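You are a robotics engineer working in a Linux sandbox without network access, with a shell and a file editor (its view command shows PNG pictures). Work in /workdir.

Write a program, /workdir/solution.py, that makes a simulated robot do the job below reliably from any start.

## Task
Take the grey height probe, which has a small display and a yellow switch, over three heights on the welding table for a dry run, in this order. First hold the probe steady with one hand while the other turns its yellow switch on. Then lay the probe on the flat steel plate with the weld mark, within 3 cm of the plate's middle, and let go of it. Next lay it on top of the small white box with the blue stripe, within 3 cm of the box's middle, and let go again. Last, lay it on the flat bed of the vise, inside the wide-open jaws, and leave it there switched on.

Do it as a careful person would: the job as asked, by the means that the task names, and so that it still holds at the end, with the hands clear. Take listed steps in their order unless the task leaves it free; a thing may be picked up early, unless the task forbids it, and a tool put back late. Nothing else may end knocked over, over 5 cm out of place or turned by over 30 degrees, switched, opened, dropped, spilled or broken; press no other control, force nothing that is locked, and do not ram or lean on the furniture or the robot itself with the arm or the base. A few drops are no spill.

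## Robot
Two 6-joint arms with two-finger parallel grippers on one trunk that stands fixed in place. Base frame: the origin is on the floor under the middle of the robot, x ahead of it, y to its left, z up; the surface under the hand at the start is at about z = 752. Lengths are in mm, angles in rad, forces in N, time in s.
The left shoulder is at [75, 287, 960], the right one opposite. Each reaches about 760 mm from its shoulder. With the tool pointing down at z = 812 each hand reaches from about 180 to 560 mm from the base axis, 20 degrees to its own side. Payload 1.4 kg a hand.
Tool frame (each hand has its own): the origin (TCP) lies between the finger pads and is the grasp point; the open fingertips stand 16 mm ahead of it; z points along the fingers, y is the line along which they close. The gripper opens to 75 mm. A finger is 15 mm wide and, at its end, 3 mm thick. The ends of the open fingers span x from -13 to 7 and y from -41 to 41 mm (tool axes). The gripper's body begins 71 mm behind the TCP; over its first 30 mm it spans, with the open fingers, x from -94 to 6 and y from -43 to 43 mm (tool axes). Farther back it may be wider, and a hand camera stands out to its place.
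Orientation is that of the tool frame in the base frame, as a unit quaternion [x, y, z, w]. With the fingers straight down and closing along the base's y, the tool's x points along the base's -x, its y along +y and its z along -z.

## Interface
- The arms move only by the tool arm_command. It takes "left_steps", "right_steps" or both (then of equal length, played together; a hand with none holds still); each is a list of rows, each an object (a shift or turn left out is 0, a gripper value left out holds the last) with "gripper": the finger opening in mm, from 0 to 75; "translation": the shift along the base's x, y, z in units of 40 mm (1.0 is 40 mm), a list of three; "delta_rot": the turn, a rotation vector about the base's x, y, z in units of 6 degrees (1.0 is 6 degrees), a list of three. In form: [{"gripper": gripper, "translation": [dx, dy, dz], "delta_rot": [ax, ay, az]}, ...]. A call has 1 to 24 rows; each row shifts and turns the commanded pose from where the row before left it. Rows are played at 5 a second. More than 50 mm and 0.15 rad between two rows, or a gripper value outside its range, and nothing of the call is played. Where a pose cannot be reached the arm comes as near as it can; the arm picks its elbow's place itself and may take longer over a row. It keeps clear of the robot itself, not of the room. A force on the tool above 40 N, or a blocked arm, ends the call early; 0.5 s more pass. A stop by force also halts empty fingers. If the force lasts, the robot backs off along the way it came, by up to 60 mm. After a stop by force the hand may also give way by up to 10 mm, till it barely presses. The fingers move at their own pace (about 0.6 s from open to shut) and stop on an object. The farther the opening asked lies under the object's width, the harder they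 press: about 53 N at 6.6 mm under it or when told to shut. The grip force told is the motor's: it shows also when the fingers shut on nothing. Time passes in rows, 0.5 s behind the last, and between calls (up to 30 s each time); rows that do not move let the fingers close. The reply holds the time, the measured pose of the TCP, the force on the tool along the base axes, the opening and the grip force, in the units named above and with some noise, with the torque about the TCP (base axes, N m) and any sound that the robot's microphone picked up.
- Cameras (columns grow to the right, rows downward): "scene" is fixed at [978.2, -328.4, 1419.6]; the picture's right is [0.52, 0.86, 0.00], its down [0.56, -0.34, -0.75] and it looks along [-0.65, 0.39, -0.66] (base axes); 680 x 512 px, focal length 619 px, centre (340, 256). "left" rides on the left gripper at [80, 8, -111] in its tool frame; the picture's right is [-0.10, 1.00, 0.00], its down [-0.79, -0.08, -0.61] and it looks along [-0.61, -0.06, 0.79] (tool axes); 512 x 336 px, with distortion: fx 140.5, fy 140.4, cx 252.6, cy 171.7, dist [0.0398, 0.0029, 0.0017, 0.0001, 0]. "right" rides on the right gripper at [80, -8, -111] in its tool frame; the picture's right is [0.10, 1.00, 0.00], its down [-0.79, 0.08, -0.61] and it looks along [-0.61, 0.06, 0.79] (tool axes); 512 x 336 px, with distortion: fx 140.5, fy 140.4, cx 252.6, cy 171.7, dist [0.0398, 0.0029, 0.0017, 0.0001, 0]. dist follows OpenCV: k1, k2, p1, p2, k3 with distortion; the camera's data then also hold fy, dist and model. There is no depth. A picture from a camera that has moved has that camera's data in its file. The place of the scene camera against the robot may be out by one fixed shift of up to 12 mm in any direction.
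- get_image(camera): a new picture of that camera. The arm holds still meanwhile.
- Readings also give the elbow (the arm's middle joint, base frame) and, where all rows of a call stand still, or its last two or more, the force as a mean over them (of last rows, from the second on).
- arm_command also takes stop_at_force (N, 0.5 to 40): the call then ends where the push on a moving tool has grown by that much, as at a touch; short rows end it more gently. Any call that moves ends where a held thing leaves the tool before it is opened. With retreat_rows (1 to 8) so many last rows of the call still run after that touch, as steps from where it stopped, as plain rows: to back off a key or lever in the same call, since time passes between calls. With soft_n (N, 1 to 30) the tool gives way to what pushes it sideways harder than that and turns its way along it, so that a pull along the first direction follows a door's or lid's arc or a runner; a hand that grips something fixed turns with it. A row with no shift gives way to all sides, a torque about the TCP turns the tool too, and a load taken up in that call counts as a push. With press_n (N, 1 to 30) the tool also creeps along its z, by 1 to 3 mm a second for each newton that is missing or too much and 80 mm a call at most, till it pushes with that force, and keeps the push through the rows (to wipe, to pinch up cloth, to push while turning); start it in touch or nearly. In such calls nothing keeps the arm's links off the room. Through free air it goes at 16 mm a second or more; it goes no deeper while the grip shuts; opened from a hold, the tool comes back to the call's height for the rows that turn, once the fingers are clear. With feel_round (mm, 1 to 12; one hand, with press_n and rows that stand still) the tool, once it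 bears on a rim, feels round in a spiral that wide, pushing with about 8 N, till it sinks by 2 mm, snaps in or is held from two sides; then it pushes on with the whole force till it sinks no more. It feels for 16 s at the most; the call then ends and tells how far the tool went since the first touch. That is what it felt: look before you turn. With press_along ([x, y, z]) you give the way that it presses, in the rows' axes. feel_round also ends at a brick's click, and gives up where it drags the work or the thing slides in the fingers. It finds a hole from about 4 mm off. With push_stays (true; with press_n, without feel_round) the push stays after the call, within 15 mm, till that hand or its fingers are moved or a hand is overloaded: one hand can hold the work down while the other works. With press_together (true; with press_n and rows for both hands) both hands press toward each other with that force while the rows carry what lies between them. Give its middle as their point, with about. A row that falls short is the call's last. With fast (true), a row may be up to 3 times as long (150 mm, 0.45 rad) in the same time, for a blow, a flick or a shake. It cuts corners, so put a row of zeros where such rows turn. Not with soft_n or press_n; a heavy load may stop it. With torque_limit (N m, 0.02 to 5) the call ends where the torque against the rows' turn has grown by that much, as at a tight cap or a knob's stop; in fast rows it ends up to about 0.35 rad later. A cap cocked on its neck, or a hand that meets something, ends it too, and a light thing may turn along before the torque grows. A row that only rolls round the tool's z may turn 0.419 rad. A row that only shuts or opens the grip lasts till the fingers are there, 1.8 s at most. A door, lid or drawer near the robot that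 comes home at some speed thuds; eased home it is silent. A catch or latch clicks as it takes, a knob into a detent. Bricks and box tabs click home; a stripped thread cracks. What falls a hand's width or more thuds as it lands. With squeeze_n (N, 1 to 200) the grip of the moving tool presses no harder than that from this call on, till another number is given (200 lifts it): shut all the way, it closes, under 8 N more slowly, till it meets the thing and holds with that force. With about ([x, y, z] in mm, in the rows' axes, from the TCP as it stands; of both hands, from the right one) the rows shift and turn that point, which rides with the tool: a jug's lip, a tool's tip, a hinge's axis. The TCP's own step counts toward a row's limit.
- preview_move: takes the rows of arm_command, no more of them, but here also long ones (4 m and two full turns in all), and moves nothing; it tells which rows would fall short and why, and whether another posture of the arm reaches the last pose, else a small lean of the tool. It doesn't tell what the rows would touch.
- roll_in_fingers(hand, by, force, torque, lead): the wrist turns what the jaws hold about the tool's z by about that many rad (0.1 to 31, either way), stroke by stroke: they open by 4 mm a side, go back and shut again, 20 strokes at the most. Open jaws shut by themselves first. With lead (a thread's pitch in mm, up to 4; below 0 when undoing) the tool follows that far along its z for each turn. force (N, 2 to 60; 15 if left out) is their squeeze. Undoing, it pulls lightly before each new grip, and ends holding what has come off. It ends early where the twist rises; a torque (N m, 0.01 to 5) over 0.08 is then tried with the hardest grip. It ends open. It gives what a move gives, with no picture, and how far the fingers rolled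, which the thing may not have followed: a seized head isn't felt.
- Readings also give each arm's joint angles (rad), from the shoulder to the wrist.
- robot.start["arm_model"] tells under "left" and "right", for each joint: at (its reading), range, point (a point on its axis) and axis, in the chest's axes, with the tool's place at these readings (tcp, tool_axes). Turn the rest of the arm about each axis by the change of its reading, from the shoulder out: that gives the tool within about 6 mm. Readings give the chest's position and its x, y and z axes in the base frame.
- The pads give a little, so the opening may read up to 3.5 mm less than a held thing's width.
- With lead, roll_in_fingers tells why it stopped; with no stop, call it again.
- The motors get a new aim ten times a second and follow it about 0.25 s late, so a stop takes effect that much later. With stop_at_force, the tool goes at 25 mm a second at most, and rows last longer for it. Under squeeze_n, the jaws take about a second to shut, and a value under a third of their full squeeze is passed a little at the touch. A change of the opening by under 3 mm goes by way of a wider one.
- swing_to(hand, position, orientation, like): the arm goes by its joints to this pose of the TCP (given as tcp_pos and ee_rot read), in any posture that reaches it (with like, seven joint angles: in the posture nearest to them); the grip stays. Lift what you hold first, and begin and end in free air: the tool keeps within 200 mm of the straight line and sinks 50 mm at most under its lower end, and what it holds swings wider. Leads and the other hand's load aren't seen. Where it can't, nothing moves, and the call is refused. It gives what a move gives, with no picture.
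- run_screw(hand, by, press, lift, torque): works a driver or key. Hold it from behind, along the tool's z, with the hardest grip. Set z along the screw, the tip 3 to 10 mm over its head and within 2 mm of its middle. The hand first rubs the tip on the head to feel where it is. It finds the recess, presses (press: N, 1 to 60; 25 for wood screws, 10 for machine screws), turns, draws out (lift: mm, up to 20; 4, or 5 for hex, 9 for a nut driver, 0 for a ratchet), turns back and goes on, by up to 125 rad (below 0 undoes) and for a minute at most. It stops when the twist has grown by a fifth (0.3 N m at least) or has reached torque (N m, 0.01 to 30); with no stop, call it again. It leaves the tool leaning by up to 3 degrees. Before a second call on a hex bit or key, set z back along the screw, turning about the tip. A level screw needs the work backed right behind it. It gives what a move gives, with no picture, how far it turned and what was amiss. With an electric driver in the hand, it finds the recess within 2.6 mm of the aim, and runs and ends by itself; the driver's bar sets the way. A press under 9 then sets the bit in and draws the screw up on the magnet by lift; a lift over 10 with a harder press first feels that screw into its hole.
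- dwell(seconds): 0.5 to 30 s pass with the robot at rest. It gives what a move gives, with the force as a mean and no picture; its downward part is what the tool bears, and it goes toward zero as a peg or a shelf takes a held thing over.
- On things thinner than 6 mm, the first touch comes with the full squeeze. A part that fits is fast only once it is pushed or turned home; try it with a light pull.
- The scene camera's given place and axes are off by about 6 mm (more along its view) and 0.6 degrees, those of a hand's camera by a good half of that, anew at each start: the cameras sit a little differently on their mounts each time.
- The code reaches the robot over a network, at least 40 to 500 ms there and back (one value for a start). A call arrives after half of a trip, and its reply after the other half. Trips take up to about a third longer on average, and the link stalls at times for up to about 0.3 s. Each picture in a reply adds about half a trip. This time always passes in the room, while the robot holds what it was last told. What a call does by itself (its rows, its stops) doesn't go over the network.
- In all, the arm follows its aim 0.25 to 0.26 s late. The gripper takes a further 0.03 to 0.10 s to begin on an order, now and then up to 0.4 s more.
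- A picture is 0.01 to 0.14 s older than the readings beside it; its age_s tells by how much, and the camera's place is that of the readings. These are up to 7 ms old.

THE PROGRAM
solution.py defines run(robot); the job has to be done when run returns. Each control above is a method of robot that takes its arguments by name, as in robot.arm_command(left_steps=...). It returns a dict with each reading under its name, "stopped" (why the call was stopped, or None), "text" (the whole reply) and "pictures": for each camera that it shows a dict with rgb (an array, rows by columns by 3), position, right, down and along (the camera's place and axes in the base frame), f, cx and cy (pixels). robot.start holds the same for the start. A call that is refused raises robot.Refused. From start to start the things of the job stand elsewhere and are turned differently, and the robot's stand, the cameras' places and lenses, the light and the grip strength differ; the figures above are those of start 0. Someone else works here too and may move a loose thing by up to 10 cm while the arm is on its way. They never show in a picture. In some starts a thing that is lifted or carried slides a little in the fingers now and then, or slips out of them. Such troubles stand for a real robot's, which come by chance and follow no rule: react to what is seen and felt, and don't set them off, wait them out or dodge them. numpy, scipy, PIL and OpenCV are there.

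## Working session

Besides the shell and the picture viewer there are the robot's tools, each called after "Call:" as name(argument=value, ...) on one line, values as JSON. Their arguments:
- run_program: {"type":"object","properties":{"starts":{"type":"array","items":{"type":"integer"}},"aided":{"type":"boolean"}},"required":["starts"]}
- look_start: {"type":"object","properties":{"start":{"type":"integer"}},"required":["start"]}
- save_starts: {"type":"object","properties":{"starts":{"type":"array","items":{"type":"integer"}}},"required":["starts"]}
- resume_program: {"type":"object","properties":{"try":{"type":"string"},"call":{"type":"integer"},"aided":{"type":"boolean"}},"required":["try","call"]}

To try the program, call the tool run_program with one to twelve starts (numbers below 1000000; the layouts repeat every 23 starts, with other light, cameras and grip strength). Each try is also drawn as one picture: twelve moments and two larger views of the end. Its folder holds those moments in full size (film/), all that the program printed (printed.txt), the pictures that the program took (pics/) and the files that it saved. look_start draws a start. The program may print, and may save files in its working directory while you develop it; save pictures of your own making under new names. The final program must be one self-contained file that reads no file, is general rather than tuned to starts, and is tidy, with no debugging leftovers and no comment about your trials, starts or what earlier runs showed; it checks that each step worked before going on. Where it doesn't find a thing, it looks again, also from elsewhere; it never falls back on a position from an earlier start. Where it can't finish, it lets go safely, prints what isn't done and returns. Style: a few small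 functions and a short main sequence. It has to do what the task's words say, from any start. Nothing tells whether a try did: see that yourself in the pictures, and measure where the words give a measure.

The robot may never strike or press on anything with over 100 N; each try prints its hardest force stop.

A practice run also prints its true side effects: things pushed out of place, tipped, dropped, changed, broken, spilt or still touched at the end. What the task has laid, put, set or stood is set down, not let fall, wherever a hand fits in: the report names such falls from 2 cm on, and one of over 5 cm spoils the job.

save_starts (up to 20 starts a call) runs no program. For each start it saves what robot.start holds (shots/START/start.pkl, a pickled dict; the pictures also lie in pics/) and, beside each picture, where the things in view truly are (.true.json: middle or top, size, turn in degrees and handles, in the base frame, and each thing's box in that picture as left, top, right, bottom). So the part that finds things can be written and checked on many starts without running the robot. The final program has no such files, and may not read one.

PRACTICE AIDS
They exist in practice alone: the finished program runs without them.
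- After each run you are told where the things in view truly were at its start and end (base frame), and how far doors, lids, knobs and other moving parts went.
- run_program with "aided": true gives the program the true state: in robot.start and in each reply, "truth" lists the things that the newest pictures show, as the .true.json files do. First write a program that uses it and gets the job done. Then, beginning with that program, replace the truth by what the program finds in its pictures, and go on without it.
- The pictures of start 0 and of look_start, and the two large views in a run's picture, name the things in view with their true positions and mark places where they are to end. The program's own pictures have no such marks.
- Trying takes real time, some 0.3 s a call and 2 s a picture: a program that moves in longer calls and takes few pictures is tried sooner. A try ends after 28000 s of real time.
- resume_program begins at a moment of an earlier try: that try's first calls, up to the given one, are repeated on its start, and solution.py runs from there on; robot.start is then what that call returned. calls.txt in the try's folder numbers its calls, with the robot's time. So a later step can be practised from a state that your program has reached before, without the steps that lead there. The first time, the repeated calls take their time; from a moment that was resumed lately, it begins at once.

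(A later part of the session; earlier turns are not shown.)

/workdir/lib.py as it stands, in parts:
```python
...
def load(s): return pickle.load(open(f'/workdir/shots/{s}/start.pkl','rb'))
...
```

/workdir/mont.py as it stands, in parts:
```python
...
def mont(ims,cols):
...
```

```bash
cd /workdir; cat src/70_steps.py dev.py build.py lib.py t_plan.py
```

```text
# ---------------------------------------------------------------- steps

def travel(cell, arm, goal, height=0.0, load=np.zeros((0, 3))):
    """Go to a stance above a goal."""
    first, second = route(cell, arm, goal, height, arm.opening, load)
    arm.stance[3] = first[3]
    if arm.stance[2] < JAW_TOP + 30:
        arm.glide(first, within=4)
    arm.lag = np.zeros(6)
    if not arm.follow(np.vstack([between(arm.stance, first), between(first, second)])):
        raise Trouble("the arm was stopped on its way")


def park(cell, arm):
    side = np.sign(arm.base[1])
    stance = np.array([290, 380 * side, 950, 0.3 * side, 0.2])
    if not np.allclose(arm.stance, stance, atol=20):
        travel(cell, arm, stance)


def survey(cell, views=((390, 170, 940, -0.2, 0.25),)):
    """Look the table over with all three cameras and find everything on it."""
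    cameras = [cell.overview()]
    for arm, view in itertools.product(cell.arms, views):
        side = np.sign(arm.base[1])
        arm.follow(between(arm.stance, np.array(view) * [1, side, 1, side, 1]))
        cameras.append(cell.look(arm))
    for arm in cell.arms:
        arm.follow(between(arm.stance, np.array([290, 380 * np.sign(arm.base[1]), 950, 0.3 * np.sign(arm.base[1]), 0.2])))
    cameras[0] = cell.overview()
    for kind in ("vise", "plate", "box", "guard", "probe"):
        if not cell.locate(kind, cameras) and kind != "guard":
            raise Trouble(f"the {kind} was not found")
        if kind == "vise":
            cell.hide_vise(cameras)


def has_moved(cell, arm, kind):
    """Look at a thing again, with the fixed camera and with this arm's."""
    before, cameras = cell.things[kind], [cell.overview(), cell.look(arm)]
    if kind != "vise":
        cell.hide_vise(cameras)
    if not (cell.locate(kind, cameras, 30) or cell.locate(kind, cameras, 140)):
        raise Trouble(f"the {kind} is out of sight")
    return np.linalg.norm(cell.things[kind].pos - before.pos) > 12 or abs(wrap(cell.things[kind].yaw - before.yaw, np.pi)) > 0.15


def take_hold(cell, arm, grip):
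    arm.grip(OPEN)
    travel(cell, arm, grip_stance(spot_of(cell.things["probe"]), grip), 60)
    if has_moved(cell, arm, "probe"):
        raise Trouble("the probe has moved")
    if not arm.glide(grip_stance(spot_of(cell.things["probe"]), grip)):
        raise Trouble("the fingers did not get round the probe")
    arm.grip(0)
    if abs(arm.opening - PROBE_WIDTH + 1) > 4:
        raise Trouble("the grip missed the probe")


def set_down(arm, stance):
    """Sink in short steps till something bears the load, then stop pressing."""
    arm.glide(raised(stance, 24))
    heights = []
    for height in range(20, -24, -4):
        if not arm.follow(raised(stance, height)[None]):
            raise Trouble("the arm was stopped while setting down")
        heights.append(arm.true_pose()[2, 3] - stance[2])
        if height < 8 and heights[-3] - heights[-1] < 2.5:
            return arm.follow(raised(stance, heights[-1] - 2)[None])
        if heights[-1] < -9:
            break
    raise Trouble("nothing bears the probe")


def move_probe(cell, places):
    """Take the probe to the first place, with a grip and at a yaw that suit the places after it."""
    spots, costs = putting_costs(cell, places)
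    total = grip_costs(cell, spot_of(cell.things["probe"])[None])[:, 0] + costs.min(1, initial=np.inf)
    hand, choice = np.unravel_index(total.argmin(), total.shape)
    arm, grip = cell.arms[hand], GRIPS[choice]
    if total.min() > 2 * HOPELESS:
        raise Trouble(f"no hand can take the probe to the {places[0]}")
    park(cell, cell.arms[1 - hand])
    take_hold(cell, arm, grip)
    load = carried(np.linalg.inv(tool_pose(arm.stance)), probe_points(spot_of(cell.things["probe"])))
    for _ in range(3):
        spot = spots[costs[hand, :, choice].argmin()]
        travel(cell, arm, grip_stance(spot, grip), 25, load)
        if places[0] not in cell.things:
            cell.look(arm)
            break
        moved = has_moved(cell, arm, places[0])
        spots, costs = putting_costs(cell, places)
        if not moved:
            break
    set_down(arm, grip_stance(spot, grip))
    cell.things["probe"] = Thing(spot[:3], spot[3], 0)
    arm.grip(OPEN - 4)
    arm.glide(raised(arm.stance, 50), within=5)
    has_moved(cell, arm, "probe")


def switch_on(cell):
    move_probe(cell, ["switch", "plate", "box", "vise"])
    park(cell, cell.left)
    take_hold(cell, cell.right, STEADYING_GRIP)
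    spot = spot_of(cell.things["probe"])
    cell.left.grip(25)
    travel(cell, cell.left, knob_stance(spot, 0), 35)
    has_moved(cell, cell.left, "probe")
    spot = spot_of(cell.things["probe"])
    cell.left.glide(knob_stance(spot, 0), 8, 1.5)
    cell.look(cell.left)
    cell.left.glide(knob_stance(spot, 0), 8, 1.5)
    cell.left.grip(0)
    for angle in np.linspace(0, KNOB_TRAVEL + 4 * DEG, 5)[1:]:
        cell.left.follow(np.array([knob_stance(spot, a) for a in np.linspace(angle - 16 * DEG, angle, 4)[1:]]))
    cell.look(cell.left), cell.look(cell.right), cell.overview()
    cell.left.grip(25)
    cell.left.glide(raised(cell.left.stance, 40), within=5)
    cell.look(cell.left), cell.look(cell.right), cell.overview()
    park(cell, cell.left)
    cell.right.grip(OPEN)
    cell.right.glide(raised(cell.right.stance, 50), within=5)
    has_moved(cell, cell.right, "probe")


def run(robot):
    cell = Cell(robot)
    survey(cell)
    switch_on(cell)
    places = ["plate", "box", "vise"]
    for k in range(3):
        move_probe(cell, places[k:])
    for arm in cell.arms:
        park(cell, arm)


# ================================================================ development trace
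import pickle, time, traceback, functools
np.set_printoptions(precision=1, suppress=True, linewidth=220)
_LOG, _CALLS, _DEPTH, _CAMS = [], [], [0], []
def _say(*a): _LOG.append('  ' * _DEPTH[0] + ' '.join(str(x) for x in a))
def _fmt(x):
    if isinstance(x, Arm): return x.side
    if isinstance(x, Thing): return f'{x.pos} {x.yaw/DEG:.0f}d s={x.score:.2f}'
    if isinstance(x, np.ndarray):
        if x.shape == (5,): return str(x / [1, 1, 1, DEG, DEG])
        if x.shape == (3,): return str(x / [DEG, DEG, 1])
        return '' if x.size != 10 else str(x[0] / [1, 1, 1, DEG, DEG]) + str(x[1] / [1, 1, 1, DEG, DEG])
    if isinstance(x, (Cell, Camera)) or isinstance(x, list) and x and isinstance(x[0], Camera): return ''
    return str(x)
def _trace(f, after=None):
    @functools.wraps(f)
    def g(*a, **k):
        if after is None: _say(f'#{len(_CALLS)}', f.__name__, *[_fmt(x) for x in a])
        _DEPTH[0] += 1
        try: r = f(*a, **k)
        except Trouble as t: _say('TROUBLE', t); raise
        finally: _DEPTH[0] -= 1
        if after: _say(f'#{len(_CALLS)}', f.__name__, after(r, *a))
        return r
    return g
for _n in ('survey', 'travel', 'take_hold', 'set_down', 'move_probe', 'switch_on', 'has_moved', 'recover', 'turn_switch', 'lay_on', 'put_down'):
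    if _n in globals(): globals()[_n] = _trace(globals()[_n])
route = _trace(route, lambda r, *a: _fmt(r))
if 'blade_angle' in globals(): blade_angle = _trace(blade_angle, lambda r, *a: None if r is None else round(r / DEG))
Arm.glide = _trace(Arm.glide, lambda r, s, *a: f'{s.side} {_fmt(s.stance)} {r} miss {s.miss()[:3]} {s.miss()[3:]/DEG}')
Arm.grip = _trace(Arm.grip, lambda r, s, *a: f'{s.side} {a} -> {s.opening}')
Arm.learn = _trace(Arm.learn, lambda r, s, m, n: f'{s.side} {r} {m[:3]} {m[3:]/DEG} mount {s.error[9:]}')
def _located(r, s, k, cams, *a):
    _CAMS.append((len(_CALLS), k, dict(s.things), [dict(c.__dict__, rgb=c.number, clear=np.packbits(c.clear)) for c in cams]))
    return f'{k} {a} {r} ' + (_fmt(s.things[k]) if r else '') + _truth(k, s)
Cell.locate = _trace(Cell.locate, _located)
_picture = Cell.picture
def _numbered(s, name):
    c = _picture(s, name); c.number = (len(_CALLS), name); return c
Cell.picture = _numbered
_TRUE = {}
def _truth(k, s):
    t = _TRUE.get({'probe': 'laser height probe', 'plate': 'weld test plate', 'box': 'nozzle box', 'vise': 'vise bed', 'guard': 'clear spatter guard'}[k])
    if not t: return ''
    return f" TRUE {np.array(t.get('centre', t.get('top'))) + np.r_[wrap(s.corner - [23, 20], 50), 0]} {t['yaw']} tilt {t.get('tilt')} sw {_TRUE.get('probe switch', {}).get('now')}"
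class _Robot:
    def __init__(s, r): s.r, s.start, s.Refused = r, r.start, r.Refused
    def __getattr__(s, n):
        def call(**k):
            r = getattr(s.r, n)(**k)
            _CALLS.append((n, k, {a: b for a, b in r.items() if a != 'pictures'}))
            for t in r.get('truth') or []: _TRUE[t['name']] = t
            extra = [l for l in r['text'].split('\n') if l and l.split(':')[0] not in r and 'joints allow' not in l and l != 'taken']
            if extra: _say(f'#{len(_CALLS)} t={r.get("time")} !!', extra)
            return r
        return call
_run = run
def run(robot):
    t = time.process_time()
    try: _run(_Robot(robot))
    except Exception: _say(traceback.format_exc()); print('EXC', traceback.format_exc().splitlines()[-1])
    _say('cpu', time.process_time() - t)
    open('trace.txt', 'w').write('\n'.join(_LOG) + '\n'); pickle.dump((_CALLS, _CAMS), open('calls.pkl', 'wb'))
import sys,glob
s=''.join(open(f).read() for f in sorted(glob.glob('/workdir/src/[0-9]*.py')))
if 'final' not in sys.argv: s+=open('/workdir/dev.py').read()
open('/workdir/solution.py','w').write(s); print(len(s.splitlines()),'lines')
import numpy as np, cv2, json, pickle
from scipy.spatial.transform import Rotation as Rot
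from scipy.optimize import least_squares
np.set_printoptions(precision=2,suppress=True,linewidth=200)
def load(s): return pickle.load(open(f'/workdir/shots/{s}/start.pkl','rb'))
def truth(s):
    T={}
    for c in ['left','right','scene']:
        for t in json.load(open(f'/workdir/shots/{s}/pics/000_{c}.true.json'))['things']:
            T[t['name']]=t
    return T
def rv(v): return cv2.Rodrigues(np.asarray(v,float))[0]
def Rz(a): return rv([0,0,a])
def Ry(a): return rv([0,a,0])
def Rx(a): return rv([a,0,0])
DOWN=np.diag([-1.,1,-1])
def tool(yaw,tilt): return Rz(yaw)@Ry(-tilt)@DOWN
class Arm:
    def __init__(s,start,hand):
        m=start['arm_model'][hand]; k=[0,1,3,4,5,6]
        s.at=np.array(m['at'])[k]; s.rng=np.array(m['range'])[k]
        s.pt=np.array(m['point'])[k]+start['chest position']; s.ax=np.array(m['axis'])[k]
        s.ax/=np.linalg.norm(s.ax,axis=1)[:,None]
        s.tcp=np.array(m['tcp'])+start['chest position']; s.R=np.array(m['tool_axes']).T
    def fk(s,q):
        R=np.eye(3); t=np.zeros(3); P=[];A=[];F=[]
        for i in range(6):
            P.append(R@s.pt[i]+t); A.append(R@s.ax[i])
            r=rv(s.ax[i]*(q[i]-s.at[i]))
            t=t+R@(s.pt[i]-r@s.pt[i]); R=R@r; F.append((R,t))
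        return R@s.tcp+t,R@s.R,np.array(P),np.array(A)
    def ik(s,p,R,q=None):
        q=s.at.copy() if q is None else q.copy()
        for it in range(60):
            pp,RR,P,A=s.fk(q)
            e=np.r_[p-pp,200*cv2.Rodrigues(R@RR.T)[0].ravel()]
            if np.linalg.norm(e)<0.3: break
            J=np.vstack([np.cross(A,pp-P).T,200*A.T])
            d=np.linalg.solve(J.T@J+100*np.eye(6),J.T@e)
            q=np.clip(q+d*min(1,0.4/np.abs(d).max()),s.rng[:,0],s.rng[:,1])
        return q,np.linalg.norm(e)
class Cam:
    def __init__(s,p):
        s.rgb=p['rgb']; s.p=np.array(p['position'],float)
        u,_,vt=np.linalg.svd(np.array([p['right'],p['down'],p['along']],float).T); s.R=u@vt
        s.f=np.array([p['f'],p.get('fy',p['f'])]); s.c=np.array([p['cx'],p['cy']]); s.d=np.array(p.get('dist',np.zeros(5)),float)
    def proj(s,P):
        q=(np.asarray(P,float)-s.p)@s.R
        z=np.maximum(q[...,2],1e-3); x=np.clip(q[...,0]/z,-4,4); y=np.clip(q[...,1]/z,-4,4)
        r=x*x+y*y; k1,k2,p1,p2,_=s.d; g=1+k1*r+k2*r*r
        uv=np.stack([x*g+2*p1*x*y+p2*(r+2*x*x),y*g+p1*(r+2*y*y)+2*p2*x*y],-1)*s.f+s.c-0.5
        uv[q[...,2]<1]=-999
        return uv
    def ray(s,uv):
        K=np.array([[s.f[0],0,s.c[0]-.5],[0,s.f[1],s.c[1]-.5],[0,0,1]])
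        n=cv2.undistortPointsIter(np.asarray(uv,float).reshape(-1,1,2),K,s.d,None,None,(3,30,1e-8)).reshape(-1,2)
        return np.c_[n,np.ones(len(n))]@s.R.T
    def onz(s,uv,z):
        r=s.ray(uv); return s.p+r*((z-s.p[2])/r[:,2])[:,None]
    def top(s,z,x0,x1,y0,y1,res=1.):
        X,Y=np.meshgrid(np.arange(x0,x1,res),np.arange(y0,y1,res),indexing='ij')
        uv=s.proj(np.stack([X,Y,np.full_like(X,z)],-1)).astype(np.float32)
        return cv2.remap(s.rgb,uv[...,0],uv[...,1],cv2.INTER_CUBIC)
import sys,time,glob
from lib import load,truth
exec(''.join(open(f).read() for f in sorted(glob.glob('/workdir/src/[0-9]*.py'))))
np.set_printoptions(precision=0,suppress=True,linewidth=200)
class RB: pass
NM={'probe':'laser height probe','plate':'weld test plate','box':'nozzle box','vise':'vise bed','guard':'clear spatter guard'}
def world(s):
    r=RB(); r.start=load(s); c=Cell(r); c.corner=np.array([23,20.]); T={}
    for k in range(s%23,100,23): T={**truth(k),**T}
    for k,n in NM.items():
        if n not in T: continue
        t=T[n]; p=np.array(t.get('centre',t.get('top'))); y=t['yaw']*DEG
        if k=='vise': p=p+[0,-13.5,0]; y+=np.pi
        if k=='guard': p=p-17*heading(y+np.pi/2)
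        p[2]=KINDS[k].top; c.things[k]=Thing(p,y,1)
    if 'guard' not in c.things: c.things['guard']=Thing(c.things['vise'].pos+[-90,-213,20],-96*DEG,1)
    cam=Camera(r.start['pictures']['scene']); f=fit_grid(cam,spot_holes(cam,WORK_AREA,600),cam.pos,c.corner,2*DEG,24)
    xs,n=np.unique(f[2][:,0],return_counts=True); front=xs[n>2].min()
    nodes=np.dstack([(np.dstack(np.indices(c.holes.shape))-20)*PITCH+c.corner,0*c.holes])
    c.holes=(nodes[...,0]>=front-1)&~np.any([distance_to(b,nodes)<8 for b in blocks_of(c.things)],0)
    if 'pendant stop button' in T:
        b=np.array(T['pendant stop button']['centre']); c.holes&=distance_to((np.r_[b[:2]+[-10,130],850],-52*DEG,150,110),nodes)>8
    return c,front
if __name__=='__main__':
  for s in range(int(sys.argv[1]),int(sys.argv[2])):
    c,front=world(s); places=['switch','plate','box','vise']; o=f'{s} f{front:.0f} probe{c.things["probe"].pos[:2]}'; t=time.time()
    for k in range(4):
        spots,costs=putting_costs(c,places[k:])
        total=grip_costs(c,spot_of(c.things['probe'])[None])[:,0]+costs.min(1,initial=np.inf)
        h,g=np.unravel_index(total.argmin(),total.shape); spot=spots[costs[h,:,g].argmin()]; arm=c.arms[h]
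        o+=f' | {"LR"[h]} {GRIPS[g]/[DEG,DEG,1]} c{total.min():.0f} -> {spot[:2]} {wrap(spot[3])/DEG:.0f}'
        arm.stance=grip_stance(spot_of(c.things['probe']),GRIPS[g]); ld=carried(np.linalg.inv(tool_pose(arm.stance)),probe_points(spot_of(c.things['probe'])))
        try: R=route(c,arm,grip_stance(spot,GRIPS[g]),25,40,ld); o+=f' z{R[1,2]-22-752:.0f}'+(' in' if np.hypot(*(R[0]-arm.stance)[:2])>1 else '')
        except Trouble: o+=' NOWAY'
        c.things['probe']=Thing(spot[:3],spot[3],0)
    print(o,f'{time.time()-t:.0f}s',flush=True)
```

```bash
cd /workdir; python3 build.py
```

```text
830 lines
```

Call:
run_program(starts=[7,14], aided=true)

```text
start 7: the program crashed; ended at 408 s after 320 calls; force stops 0; side effects: probe is still touched; picture: runs/010_start7/film.png
truly, at the start (base frame, mm): laser height probe middle [438.0, 216.0, 767.0], turned 0.0 degrees; probe switch middle [383.0, 216.0, 789.0], turned to -0.0 degrees (shut 0.0, open 60.0); weld test plate middle [287.0, -52.0, 758.0], turned 33.0 degrees; nozzle box middle [396.0, -264.0, 777.0], turned 54.0 degrees; vise bed top [595.0, -31.0, 802.0], turned -90.0 degrees; clear spatter guard middle [522.0, -259.0, 787.0], turned -96.0 degrees; vise screw middle [595.0, -303.0, 821.0], turned to 2700.0 degrees (shut 0.0, open 360.0); vise jaw middle [595.0, -125.0, 822.0], slid to 30.0 (shut -70.0, open 36.0); machine vise middle [595.0, -89.0, 798.0], turned -90.0 degrees; CLEAR key middle [486.0, 551.0, 812.0], slid to -0.0 (shut 0.0, open 2.0); GAS key middle [503.0, 529.0, 812.0], slid to -0.0 (shut 0.0, open 2.0); HOLD key middle [521.0, 506.0, 812.0], slid to -0.0 (shut 0.0, open 2.0); HOME key middle [509.0, 569.0, 812.0], slid to -0.0 (shut 0.0, open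 2.0); DEL key middle [526.0, 547.0, 812.0], slid to -0.0 (shut 0.0, open 2.0); RUN key middle [538.0, 484.0, 812.0], slid to -0.0 (shut 0.0, open 2.0); REC key middle [544.0, 524.0, 812.0], slid to -0.0 (shut 0.0, open 2.0)
truly, at the end (base frame, mm): laser height probe middle [410.0, -273.0, 817.0], turned 104.0 degrees; probe switch middle [423.0, -327.0, 839.0], turned to 60.0 degrees (shut 0.0, open 60.0); weld test plate middle [287.0, -52.0, 758.0], turned 33.0 degrees; nozzle box middle [396.0, -264.0, 777.0], turned 54.0 degrees; vise bed top [595.0, -31.0, 802.0], turned -90.0 degrees; clear spatter guard middle [522.0, -259.0, 787.0], turned -96.0 degrees; vise screw middle [595.0, -303.0, 821.0], turned to 2700.0 degrees (shut 0.0, open 360.0); vise jaw middle [595.0, -125.0, 822.0], slid to 30.0 (shut -70.0, open 36.0); machine vise middle [595.0, -89.0, 798.0], turned -90.0 degrees
truly, parts that move: probe switch turns from 0 (shut) to 60 (open) degrees: -0 at the start, -0 to 60 on the way, 60 at the end; vise screw turns from 0 (shut) to 360 (open) degrees: 2700 at the start, 2700 to 2700 on the way, 2700 at the end; vise jaw slides from -70 (shut) to 36 (open) mm: 30 at the start, 30 to 30 on the way, 30 at the end; CLEAR key slides from 0 (shut) to 2 (open) mm: -0 at the start, -0 to -0 on the way, -0 at the end; GAS key slides from 0 (shut) to 2 (open) mm: -0 at the start, -0 to -0 on the way, -0 at the end; HOLD key slides from 0 (shut) to 2 (open) mm: -0 at the start, -0 to -0 on the way, -0 at the end; HOME key slides from 0 (shut) to 2 (open) mm: -0 at the start, -0 to -0 on the way, -0 at the end; DEL key slides from 0 (shut) to 2 (open) mm: -0 at the start, -0 to -0 on the way, -0 at the end
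EXC <run_path>.Trouble: the fingers did not get round the probe
Traceback (most recent call last):
  File "solution.py", line 830, in run
    open('trace.txt', 'w').write('\n'.join(_LOG) + '\n'); pickle.dump((_CALLS, _CAMS), open('calls.pkl', 'wb'))
                                                          ~~~~~~~~~~~^^^^^^^^^^^^^^^^^^^^^^^^^^^^^^^^^^^^^^^^^^
_pickle.PicklingError: Can't pickle <class '<run_path>.Thing'>: import of module '<run_path>' failed

start 14: the program crashed; ended at 77 s after 24 calls; force stops 0; side effects: none; picture: runs/010_start14/film.png
truly, at the start (base frame, mm): laser height probe middle [546.0, 186.0, 767.0], turned 0.0 degrees; probe switch middle [491.0, 186.0, 789.0], turned to -0.0 degrees (shut 0.0, open 60.0); weld test plate middle [330.0, 112.0, 758.0], turned 6.0 degrees; nozzle box middle [321.0, -178.0, 777.0], turned 33.0 degrees; vise bed top [595.0, -2.0, 802.0], turned -90.0 degrees; clear spatter guard middle [522.0, -230.0, 787.0], turned -96.0 degrees; vise screw middle [595.0, -274.0, 821.0], turned to 2700.0 degrees (shut 0.0, open 360.0); vise jaw middle [595.0, -96.0, 822.0], slid to 30.0 (shut -70.0, open 36.0); machine vise middle [595.0, -60.0, 798.0], turned -90.0 degrees; pendant enabling button middle [555.0, 395.0, 796.0], slid to -0.0 (shut 0.0, open 3.0); pendant stop button middle [610.0, 371.0, 836.0], slid to 0.0 (shut 0.0, open 6.0); RUN key middle [538.0, 484.0, 812.0], slid to -0.0 (shut 0.0, open 2.0); HOLD key middle [521.0, 506.0, 812.0], slid to -0.0 (shut 0.0, open 2.0); GAS key middle [503.0, 529.0, 812.0], slid to -0.0 (shut 0.0, open 2.0); CLEAR key middle [486.0, 551.0, 812.0], slid to -0.0 (shut 0.0, open 2.0); SPEED key middle [561.0, 502.0, 812.0], slid to -0.0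 (shut 0.0, open 2.0)
truly, at the end (base frame, mm): laser height probe middle [528.0, 195.0, 767.0], turned 12.0 degrees; probe switch middle [474.0, 184.0, 789.0], turned to 0.0 degrees (shut 0.0, open 60.0); weld test plate middle [330.0, 112.0, 758.0], turned 6.0 degrees; nozzle box middle [321.0, -178.0, 777.0], turned 33.0 degrees; vise bed top [595.0, -2.0, 802.0], turned -90.0 degrees; pendant stop button middle [610.0, 371.0, 836.0], slid to 0.0 (shut 0.0, open 6.0); pendant enabling button middle [555.0, 395.0, 796.0], slid to -0.0 (shut 0.0, open 3.0); machine vise middle [595.0, -60.0, 798.0], turned -90.0 degrees; RUN key middle [538.0, 484.0, 812.0], slid to -0.0 (shut 0.0, open 2.0); vise jaw middle [595.0, -96.0, 822.0], slid to 30.0 (shut -70.0, open 36.0); pendant mode switch middle [701.0, 438.0, 826.0], turned to 0.0 degrees (shut 0.0, open 60.0); teach pendant middle [556.0, 539.0, 785.0], turned -142.0 degrees; SPEED key middle [561.0, 502.0, 812.0], slid to -0.0 (shut 0.0, open 2.0); HOLD key middle [521.0, 506.0, 812.0], slid to -0.0 (shut 0.0, open 2.0); clear spatter guard middle [522.0, -230.0, 787.0], turned -96.0 degrees; REC key middle [544.0, 524.0, 812.0], slid to -0.0 (shut 0.0, open 2.0)
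truly, parts that move: probe switch turns from 0 (shut) to 60 (open) degrees: -0 at the start, -0 to -0 on the way, 0 at the end; vise screw turns from 0 (shut) to 360 (open) degrees: 2700 at the start, 2700 to 2700 on the way, 2700 at the end; vise jaw slides from -70 (shut) to 36 (open) mm: 30 at the start, 30 to 30 on the way, 30 at the end; pendant enabling button slides from 0 (shut) to 3 (open) mm: -0 at the start, -0 to -0 on the way, -0 at the end; pendant stop button slides from 0 (shut) to 6 (open) mm: 0 at the start, 0 to 0 on the way, 0 at the end; RUN key slides from 0 (shut) to 2 (open) mm: -0 at the start, -0 to -0 on the way, -0 at the end; HOLD key slides from 0 (shut) to 2 (open) mm: -0 at the start, -0 to -0 on the way, -0 at the end; GAS key slides from 0 (shut) to 2 (open) mm: -0 at the start, -0 to -0 on the way, -0 at the end
EXC <run_path>.Trouble: the arm was stopped on its way
Traceback (most recent call last):
  File "solution.py", line 830, in run
    open('trace.txt', 'w').write('\n'.join(_LOG) + '\n'); pickle.dump((_CALLS, _CAMS), open('calls.pkl', 'wb'))
                                                          ~~~~~~~~~~~^^^^^^^^^^^^^^^^^^^^^^^^^^^^^^^^^^^^^^^^^^
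_pickle.PicklingError: Can't pickle <class '<run_path>.Thing'>: import of module '<run_path>' failed
```

```bash
cd /workdir; cat runs/010_start7/trace.txt; echo; cat runs/010_start14/trace.txt; ls runs/010_start7 runs/010_start7/pics | head -40
```

```text
#0 survey 
  #3 learn left True [-5.9  6.1 -0.3] [-2.8  2.7 -0.3] mount [-0.1  1.  -0.2]
  #5 learn right True [-4.1  8.4 -3. ] [-0.5 -0.7  2.6] mount [0.5 0.7 0.3]
  #8 locate vise () True [ 469.4 -172.8  802. ] 131d s=1.16 TRUE [588.4 -29.1 802. ] -90.0 tilt None sw -0.0
  #8 locate plate () True [280.5 -48.9 764. ] -146d s=1.35 TRUE [280.4 -50.1 758. ] 33.0 tilt 0 sw -0.0
  #8 locate box () True [ 390.  -261.9  802. ] 55d s=1.42 TRUE [ 389.4 -262.1  777. ] 54.0 tilt 0 sw -0.0
  #8 locate guard () True [686.6 -42.1 822. ] 153d s=0.75 TRUE [ 515.4 -257.1  787. ] -96.0 tilt 0 sw -0.0
  #8 locate probe () True [431.5 218.  782. ] 0d s=1.17 TRUE [431.4 217.9 767. ] 0.0 tilt 0 sw -0.0
#8 switch_on 
  #8 move_probe  ['switch', 'plate', 'box', 'vise']
    #8 take_hold  left [0. 0. 0.]
      #9 grip left (60.0,) -> 60.0
      #9 travel  left [431.5 218.  774.    0.5   0. ] 60
        #9 route [290.  380.  965.   17.2  11.5][431.5 218.  834.    0.5   0. ]
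      #11 has_moved  left probe
        #13 learn left True [ 1.2  1.1 -0.5] [-0.   0.1  0.1] mount [-0.5  0.8 -0.3]
        #13 locate probe (30,) True [431.5 218.  782. ] 0d s=0.77 TRUE [431.4 217.9 767. ] 0.0 tilt 0 sw -0.0
      #18 glide left [431.5 218.  774.    0.    0. ] True miss [0.6 0.5 0.4] [ 0.  -0.1 -0.2]
      #19 grip left (0,) -> 39.8
    #19 travel  left [ 500.  140.  774. -105.    0.] 25 
      #19 route [431.5 218.  814.   -0.    0. ][ 500.  140.  814. -105.    0.]
      #22 glide left [431.5 218.  814.   -0.    0. ] True miss [0.9 0.3 0.3] [ 0.  -0.1  0.1]
    #24 learn left True [-2.8 -0.2 -0.8] [0.8 0.5 0. ] mount [-1.3  0.9 -0.4]
    #24 set_down left [ 500.  140.  774. -105.    0.]
      #29 glide left [ 500.  140.  798. -105.    0.] True miss [-0.4 -0.3  2.1] [-0.2  0.  -0.2]
    #40 grip left (56.0,) -> 55.4
    #44 glide left [ 500.  140.  822. -105.    0.] True miss [ 1.  -0.9 -0. ] [-0.3 -0.1  0. ]
    #44 has_moved  left probe
      #46 learn left True [-0.3 -0.6 -0.8] [ 0.4  0.  -0.1] mount [-1.4  1.  -0.5]
      #46 locate probe (30,) True [502.3 136.4 782. ] -105d s=1.16 TRUE [502.4 135.9 767. ] -105.0 tilt 0 sw 0.0
  #46 travel  left [290.  380.  950.   17.2  11.5]
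    #46 route [ 424.8  167.4  950.  -105.     0. ][214.4 353.8 950.   17.2  11.5]
    #57 glide left [ 424.8  167.4  950.  -105.     0. ] True miss [0.1 0.4 0. ] [0.2 0.2 0.1]
  #59 take_hold  right [180.  40.  46.]
    #60 grip right (60.0,) -> 59.9
    #60 travel  right [490.7  91.9 774.   75.5  40. ] 60
      #60 route [ 290.  -380.   965.   -17.2   11.5][490.7  91.9 849.   75.5  40. ]
    #62 has_moved  right probe
      #64 learn right True [ 1.1 -0.8  1. ] [-0.4 -0.7 -0.4] mount [-0.2  1.5  0.5]
      #64 locate probe (30,) True [502.5 137.4 782. ] -105d s=1.03 TRUE [502.4 135.9 767. ] -105.0 tilt 0 sw 0.0
    #73 glide right [491.   92.8 774.   75.5  40. ] True miss [ 1.  -0.6  1.3] [ 0.1 -0.1 -0.1]
    #74 grip right (0,) -> 39.6
  #75 grip left (25,) -> 24.4
  #75 travel  left [510.6 192.6 805.  -14.5  42. ] 35
    #75 route [214.4 353.8 965.   17.2  11.5][510.6 192.6 840.  -14.5  42. ]
  #77 has_moved  left probe
    #79 learn left True [-1.6  0.7  3.5] [-0.  -0.5 -0.3] mount [-1.9  1.  -2. ]
    #79 locate probe (30,) True [502.3 136.4 782. ] -104d s=1.03 TRUE [503.4 135.9 767. ] -104.0 tilt 0 sw 0.0
  #84 glide left [509.4 191.8 805.  -13.5  42. ] True miss [ 0.2 -0.1  1. ] [0.  0.  0.2]
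  #85 learn left True [-0.2 -0.1  0.5] [ 0.  -0.1 -0.4] mount [-1.9  1.  -2. ]
  #86 glide left [509.4 191.8 805.  -13.5  42. ] True miss [ 0.7 -0.   1. ] [ 0.1 -0.1  0.1]
  #87 grip left (0,) -> 5.5
  #92 learn left True [0.3 0.3 0.7] [ 0.3  0.2 -0.1] mount [-1.8  1.2 -2. ]
  #93 learn right True [-0.5 -0.8  0.8] [-0.3  0.1 -0.1] mount [-0.5  1.6  0.4]
  #95 grip left (25,) -> 25.1
  #98 glide left [513.9 196.2 845.  -77.5  42. ] True miss [ 0.4 -0.4  0.3] [0.1 0.6 0.3]
  #99 learn left True [-1.6 -1.7 -0.4] [ 0.3 -0.  -0.2] mount [-1.9  1.2 -1.7]
  #100 learn right True [ 0.   0.6 -0.4] [ 0.  -0.1 -0. ] mount [-0.5  1.6  0.5]
  #101 travel  left [290.  380.  950.   17.2  11.5]
    #101 route [513.9 196.2 950.  -77.5  42. ][290.  380.  950.   17.2  11.5]
    #109 glide left [513.9 196.2 950.  -77.5  42. ] True miss [ 2.  -0.4  3.2] [-0.  -0.3 -0.1]
  #112 grip right (60.0,) -> 59.7
  #119 glide right [491.   92.8 824.   75.5  40. ] True miss [-0.2 -0.3 -3.5] [-0.1  0.2 -0. ]
  #119 has_moved  right probe
    #121 learn right True [-0.8  0.4 -0.1] [ 0.2 -0.2 -0. ] mount [-0.5  1.7  0.5]
    #121 locate probe (30,) True [502.9 136.7 782. ] -105d s=0.99 TRUE [503.4 135.9 767. ] -105.0 tilt 0 sw 60.0
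#121 move_probe  ['plate', 'box', 'vise']
  #121 travel  right [ 290.  -380.   950.   -17.2   11.5]
    #121 route [491.   92.8 950.   75.5  40. ][ 290.  -380.   950.   -17.2   11.5]
    #130 glide right [491.   92.8 950.   75.5  40. ] True miss [-0.4 -0.6 -1.9] [-0.1  0.1  0.2]
  #133 take_hold  left [0. 0. 0.]
    #134 grip left (60.0,) -> 60.1
    #134 travel  left [ 502.9  136.7  774.  -105.     0. ] 60
      #134 route [290.  380.  965.   17.2  11.5][ 502.9  136.7  834.  -105.     0. ]
    #136 has_moved  left probe
      #138 learn left True [ 0.   1.7 -1.4] [0.1 0.2 0.6] mount [-2.1  1.  -1.3]
      #138 locate probe (30,) True [503.3 136.5 782. ] -105d s=1.17 TRUE [503.4 135.9 767. ] -105.0 tilt 0 sw 60.0
    #143 glide left [ 503.3  136.5  774.  -105.     0. ] True miss [-0.5  0.3 -0.6] [0.1 0.2 0.1]
    #144 grip left (0,) -> 39.7
  #144 travel  left [ 280.5  -48.9  786.  -146.5    0. ] 25 
    #144 route [ 503.3  136.5  811.  -105.     0. ][ 280.5  -48.9  811.  -146.5    0. ]
    #149 glide left [ 503.3  136.5  811.  -105.     0. ] True miss [-0.9  0.5 -3.1] [0.1 0.4 0.1]
  #150 has_moved  left plate
    #152 learn left True [ 0.6 -2.2 -4.9] [ 0.4 -0.2  0.2] mount [-2.1  1.2 -1. ]
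    #152 locate plate (30,) True [284.9 -44.6 764. ] 30d s=0.68 TRUE [280.4 -50.1 758. ] 33.0 tilt 0 sw 60.0
  #152 set_down left [ 280.5  -48.9  786.  -146.5    0. ]
    #154 glide left [ 280.5  -48.9  810.  -146.5    0. ] True miss [ 0.2 -0.4 -0.3] [-0. -0. -0.]
  #167 grip left (56.0,) -> 55.5
  #171 glide left [ 280.5  -48.9  834.4 -146.5    0. ] True miss [ 0.4 -1.6  0.3] [-0.4 -0.  -0. ]
  #171 has_moved  left probe
    #173 learn left True [-1.3 -1.2 -1.8] [ 0.1 -0.4  0.1] mount [-2.1  1.3 -1. ]
    #173 locate probe (30,) True [284.1 -53.  794. ] -146d s=1.20 TRUE [284.4 -54.1 779. ] -146.0 tilt 0 sw 60.0
#173 move_probe  ['box', 'vise']
  #173 travel  left [290.  380.  950.   17.2  11.5]
    #173 route [ 280.5  -48.9  950.  -146.5    0. ][290.  380.  950.   17.2  11.5]
    #181 glide left [ 280.5  -48.9  950.  -146.5    0. ] True miss [-0.5 -0.3 -1.3] [ 0.2 -0.  -0.2]
  #183 take_hold  right [180.   0.   0.]
    #184 grip right (60.0,) -> 59.7
    #184 travel  right [284.1 -53.  786.   34.    0. ] 60
      #184 route [ 290.  -380.   965.   -17.2   11.5][284.1 -53.  846.   34.    0. ]
    #186 has_moved  right probe
      #188 learn right True [ 0.7  2.7 -2.3] [ 0.6  0.3 -0.3] mount [-2.   2.4  0.6]
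      #188 locate probe (30,) True [284.1 -53.  794. ] -146d s=1.02 TRUE [284.4 -54.1 779. ] -146.0 tilt 0 sw 60.0
    #193 glide right [284.1 -53.  786.   33.5   0. ] True miss [-0.5  0.2 -0.7] [ 0.1 -0.3 -0. ]
    #194 grip right (0,) -> 39.7
  #194 travel  right [ 390.  -261.9  824.   294.5    0. ] 25 
    #194 route [284.1 -53.  894.   33.5   0. ][ 390.  -261.9  894.   -65.5    0. ]
    #202 glide right [284.1 -53.  894.   33.5   0. ] True miss [ 0.8 -0.   0.8] [-0.1 -0.3 -0. ]
  #203 has_moved  right box
    #205 learn right True [ 0.7 -3.8  0.5] [ 0.4 -0.2  0.4] mount [-2.6  2.6  1.2]
    #205 locate box (30,) True [ 389.7 -262.3  802. ] 54d s=0.83 TRUE [ 389.4 -262.1  777. ] 54.0 tilt 0 sw 60.0
  #205 set_down right [ 390.  -261.9  824.   294.5    0. ]
    #252 glide right [ 351.5 -249.2  861.2  197.4    0. ] False miss [0. 0. 0.] [  0.5  -0.2 -48.9]
  #263 grip right (56.0,) -> 55.4
  #267 glide right [ 390.  -261.9  872.   294.5    0. ] True miss [ 0.8 -0.4  0.7] [ 0.1 -0.2 -0.1]
  #267 has_moved  right probe
    #269 learn right True [ 0.1 -3.5  0.7] [ 0.7  0.1 -0.1] mount [-3.1  2.7  1.5]
    #269 locate probe (30,) True [ 393.7 -264.1  832. ] 116d s=1.13 TRUE [ 394.4 -265.1  817. ] 115.0 tilt 0 sw 60.0
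#269 move_probe  ['vise']
  #269 take_hold  right [180.   0.  12.]
    #270 grip right (60.0,) -> 59.6
    #270 travel  right [ 388.5 -253.2  824.   295.5    0. ] 60
      #270 route [ 390.  -261.9  887.   -65.5    0. ][ 388.5 -253.2  884.   -64.5    0. ]
    #271 has_moved  right probe
      #273 learn right True [ 0.9 -1.4  0.3] [ 0.2  0.1 -0.1] mount [-3.2  2.8  1.6]
      #273 locate probe (30,) True [ 394.2 -263.9  832. ] 116d s=1.15 TRUE [ 394.4 -265.1  817. ] 115.0 tilt 0 sw 60.0
    #320 glide right [ 344.4 -238.6  840.1  198.7    0. ] False miss [0. 0. 0.] [ -1.5  -0.  -48.8]
    TROUBLE the fingers did not get round the probe
  TROUBLE the fingers did not get round the probe
Traceback (most recent call last):
  File "solution.py", line 827, in run
    try: _run(_Robot(robot))
         ~~~~^^^^^^^^^^^^^^^
  File "solution.py", line 763, in run
    move_probe(cell, places[k:])
    ~~~~~~~~~~^^^^^^^^^^^^^^^^^^
  File "solution.py", line 787, in g
    try: r = f(*a, **k)
             ~^^^^^^^^^
  File "solution.py", line 713, in move_probe
    take_hold(cell, arm, grip)
    ~~~~~~~~~^^^^^^^^^^^^^^^^^
  File "solution.py", line 787, in g
    try: r = f(*a, **k)
             ~^^^^^^^^^
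  File "solution.py", line 683, in take_hold
    raise Trouble("the fingers did not get round the probe")
<run_path>.Trouble: the fingers did not get round the probe

cpu 55.272800397

#0 survey 
  #3 learn left True [-3.3  0.5 -3.3] [-0.  -0.4  2.4] mount [ 0.5 -0.1  0.2]
  #5 learn right True [-1.4 -1.5 -8.2] [-0.4  0.9  3. ] mount [ 0.  -0.1  0.4]
  #8 locate vise () True [591. -18. 802.] 90d s=1.19 TRUE [591.7  -4.9 802. ] -90.0 tilt None sw -0.0
  #8 locate plate () True [327.7 108.8 764. ] -174d s=1.32 TRUE [326.7 109.1 758. ] 6.0 tilt 0 sw -0.0
  #8 locate box () True [ 316.8 -181.3  802. ] 34d s=1.52 TRUE [ 317.7 -180.9  777. ] 33.0 tilt 0 sw -0.0
  #8 locate guard () True [ 502.  -226.9  822. ] -97d s=0.73 TRUE [ 518.7 -232.9  787. ] -96.0 tilt 0 sw -0.0
  #8 locate probe () True [542. 184. 782.] 0d s=1.12 TRUE [542.7 183.1 767. ] 0.0 tilt 0 sw -0.0
#8 switch_on 
  #8 move_probe  ['switch', 'plate', 'box', 'vise']
    #8 take_hold  left [ 0. 12.  0.]
      #9 grip left (60.0,) -> 59.9
      #9 travel  left [542. 184. 774.   0.  12.] 60
        #9 route [290.  380.  965.   17.2  11.5][542. 184. 834.  -0.  12.]
      #11 has_moved  left probe
        #13 learn left True [-0.6 -0.3 -0.2] [-0.1 -0.1 -0.1] mount [0.7 0.1 0.2]
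        #13 locate probe (30,) True [543. 184. 782.] -0d s=1.09 TRUE [542.7 183.1 767. ] 0.0 tilt 0 sw -0.0
      #18 glide left [543.  184.  774.   -0.5  12. ] True miss [ 0.9 -0.6  1.4] [-0.1 -0.1 -0. ]
      #19 grip left (0,) -> 39.6
    #19 travel  left [460.  60. 774. -90.  12.] 25 
      #19 route [513.8 191.  814.   -0.5  12. ][434.3  75.4 814.  -90.   12. ]
      #23 glide left [513.8 191.  814.   -0.5  12. ] True miss [-1.8  0.2 -0.4] [ 0.   0.2 -0. ]
      TROUBLE the arm was stopped on its way
    TROUBLE the arm was stopped on its way
  TROUBLE the arm was stopped on its way
Traceback (most recent call last):
  File "solution.py", line 827, in run
    try: _run(_Robot(robot))
         ~~~~^^^^^^^^^^^^^^^
  File "solution.py", line 760, in run
    switch_on(cell)
    ~~~~~~~~~^^^^^^
  File "solution.py", line 787, in g
    try: r = f(*a, **k)
             ~^^^^^^^^^
  File "solution.py", line 733, in switch_on
    move_probe(cell, ["switch", "plate", "box", "vise"])
    ~~~~~~~~~~^^^^^^^^^^^^^^^^^^^^^^^^^^^^^^^^^^^^^^^^^^
  File "solution.py", line 787, in g
    try: r = f(*a, **k)
             ~^^^^^^^^^
  File "solution.py", line 717, in move_probe
    travel(cell, arm, grip_stance(spot, grip), 25, load)
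    ~~~~~~^^^^^^^^^^^^^^^^^^^^^^^^^^^^^^^^^^^^^^^^^^^^^^
  File "solution.py", line 787, in g
    try: r = f(*a, **k)
             ~^^^^^^^^^
  File "solution.py", line 640, in travel
    raise Trouble("the arm was stopped on its way")
<run_path>.Trouble: the arm was stopped on its way

cpu 40.681776517
runs/010_start7:
calls.pkl
calls.txt
film
film.png
pics
printed.txt
solution.py
trace.txt

runs/010_start7/pics:
000_left.json
000_left.png
000_right.json
000_right.png
000_scene.json
000_scene.png
001_scene.json
001_scene.png
004_left.json
004_left.png
006_right.json
006_right.png
010_scene.json
010_scene.png
016_scene.json
016_scene.png
017_left.json
017_left.png
030_left.json
030_left.png
054_scene.json
054_scene.png
055_left.json
055_left.png
076_scene.json
076_scene.png
077_right.json
077_right.png
093_scene.json
```

View /workdir/runs/010_start7/film.png

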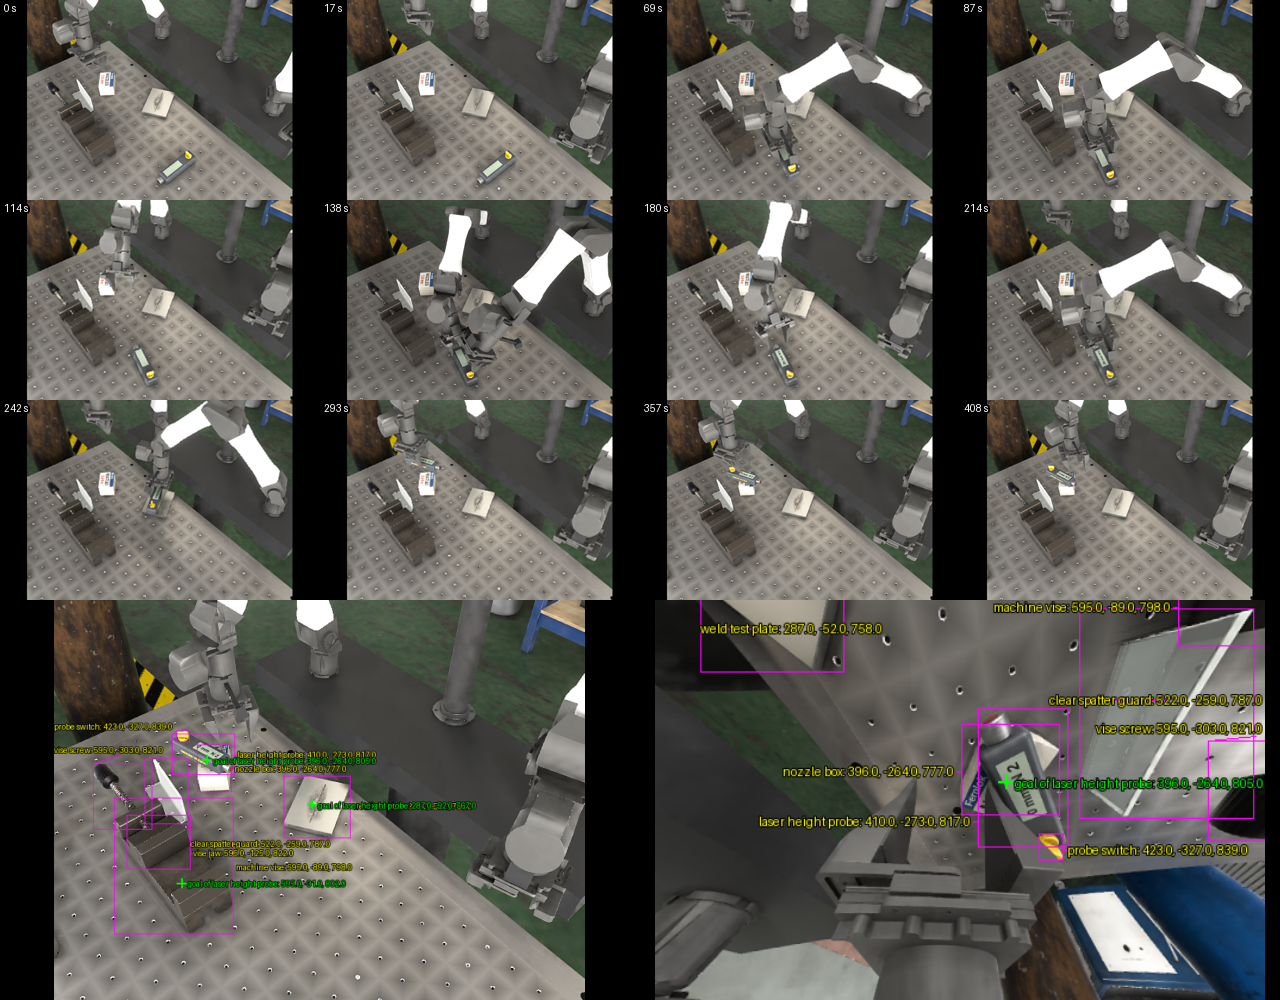

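```bash
cd /workdir; tail -8 runs/010_start14/calls.txt; ls runs/010_start7/pics | grep png | tr '\n' ' '; cat mont.py; python3 - <<E
import pickle
try: c=pickle.load(open('runs/010_start14/calls.pkl','rb'))
except Exception as e: print(e)
E
```

```text
17 66.5 s arm_command
18 67.8 s arm_command
19 69.6 s arm_command
20 71.2 s arm_command
21 72.7 s arm_command
22 74.2 s arm_command
23 75.4 s arm_command
24 76.6 s arm_command
000_left.png 000_right.png 000_scene.png 001_scene.png 004_left.png 006_right.png 010_scene.png 016_scene.png 017_left.png 030_left.png 054_scene.png 055_left.png 076_scene.png 077_right.png 093_scene.png 094_left.png 100_left.png 108_left.png 109_right.png 110_scene.png 115_left.png 116_right.png 117_scene.png 138_scene.png 139_right.png 158_scene.png 159_left.png 173_scene.png 174_left.png 195_scene.png 196_left.png 211_scene.png 212_right.png 229_scene.png 230_right.png 296_scene.png 297_right.png 300_scene.png 301_right.png import sys,cv2,numpy as np
def mont(ims,cols):
    h=max(i.shape[0] for i in ims); w=max(i.shape[1] for i in ims)
    rows=(len(ims)+cols-1)//cols
    M=np.zeros((rows*h,cols*w,3),np.uint8)
    for k,i in enumerate(ims):
        if i.ndim==2: i=np.dstack([i]*3)
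        M[k//cols*h:k//cols*h+i.shape[0],k%cols*w:k%cols*w+i.shape[1]]=i
    return M
Ran out of input
```

View /workdir/runs/010_start14/film.png

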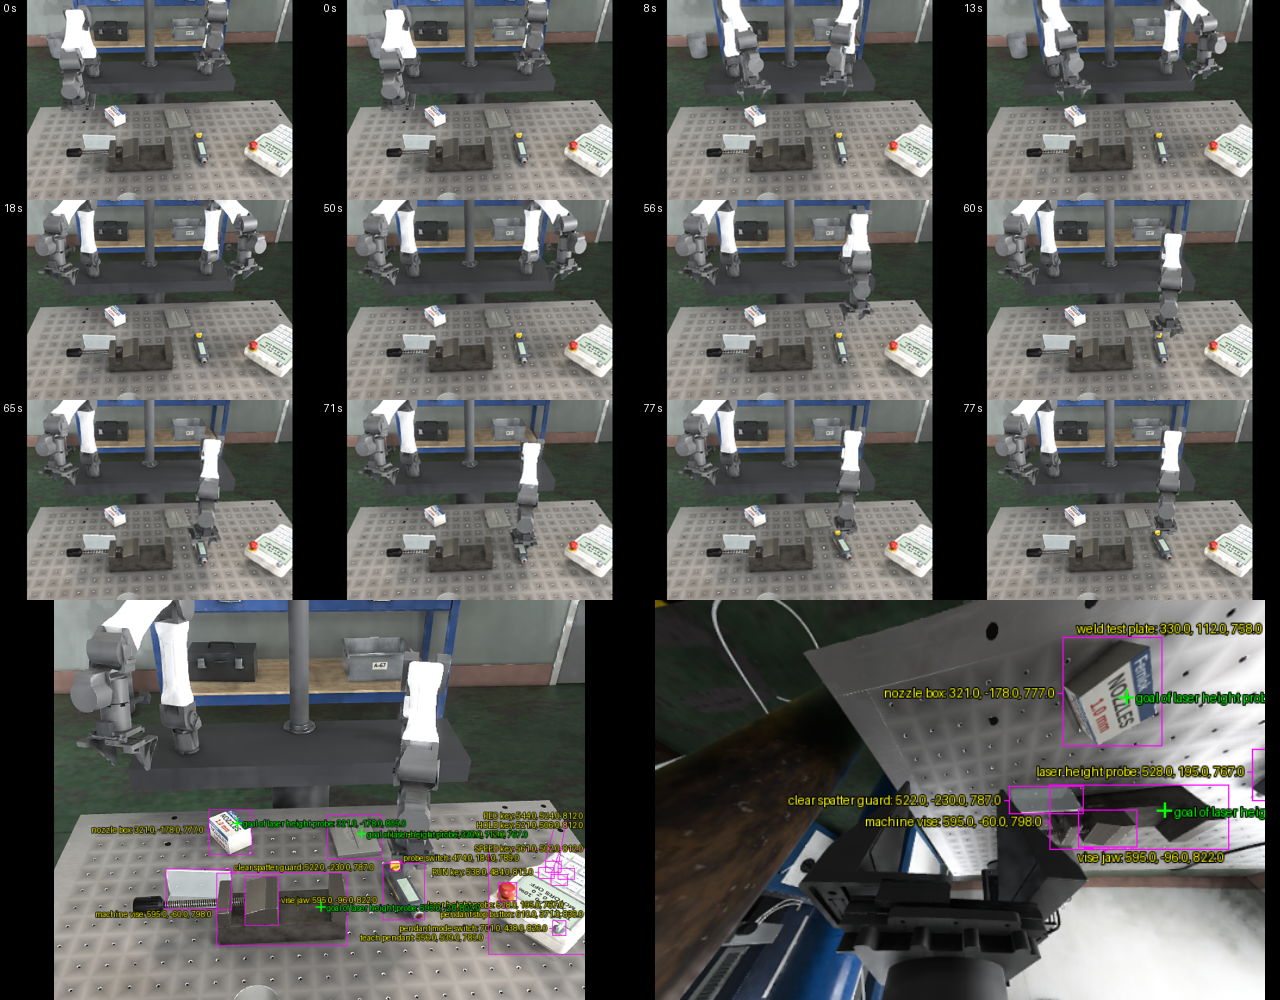

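```bash
cd /workdir; python3 - <<E
import cv2
from mont import mont
P='runs/010_start7/pics/'
cv2.imwrite('tmp/m.png',mont([cv2.imread(P+n+'.png') for n in '094_left 100_left 108_left 115_left 109_right 139_right 159_left 174_left 195_scene'.split()[:8]],3))
E
```

```text
(no output)
```

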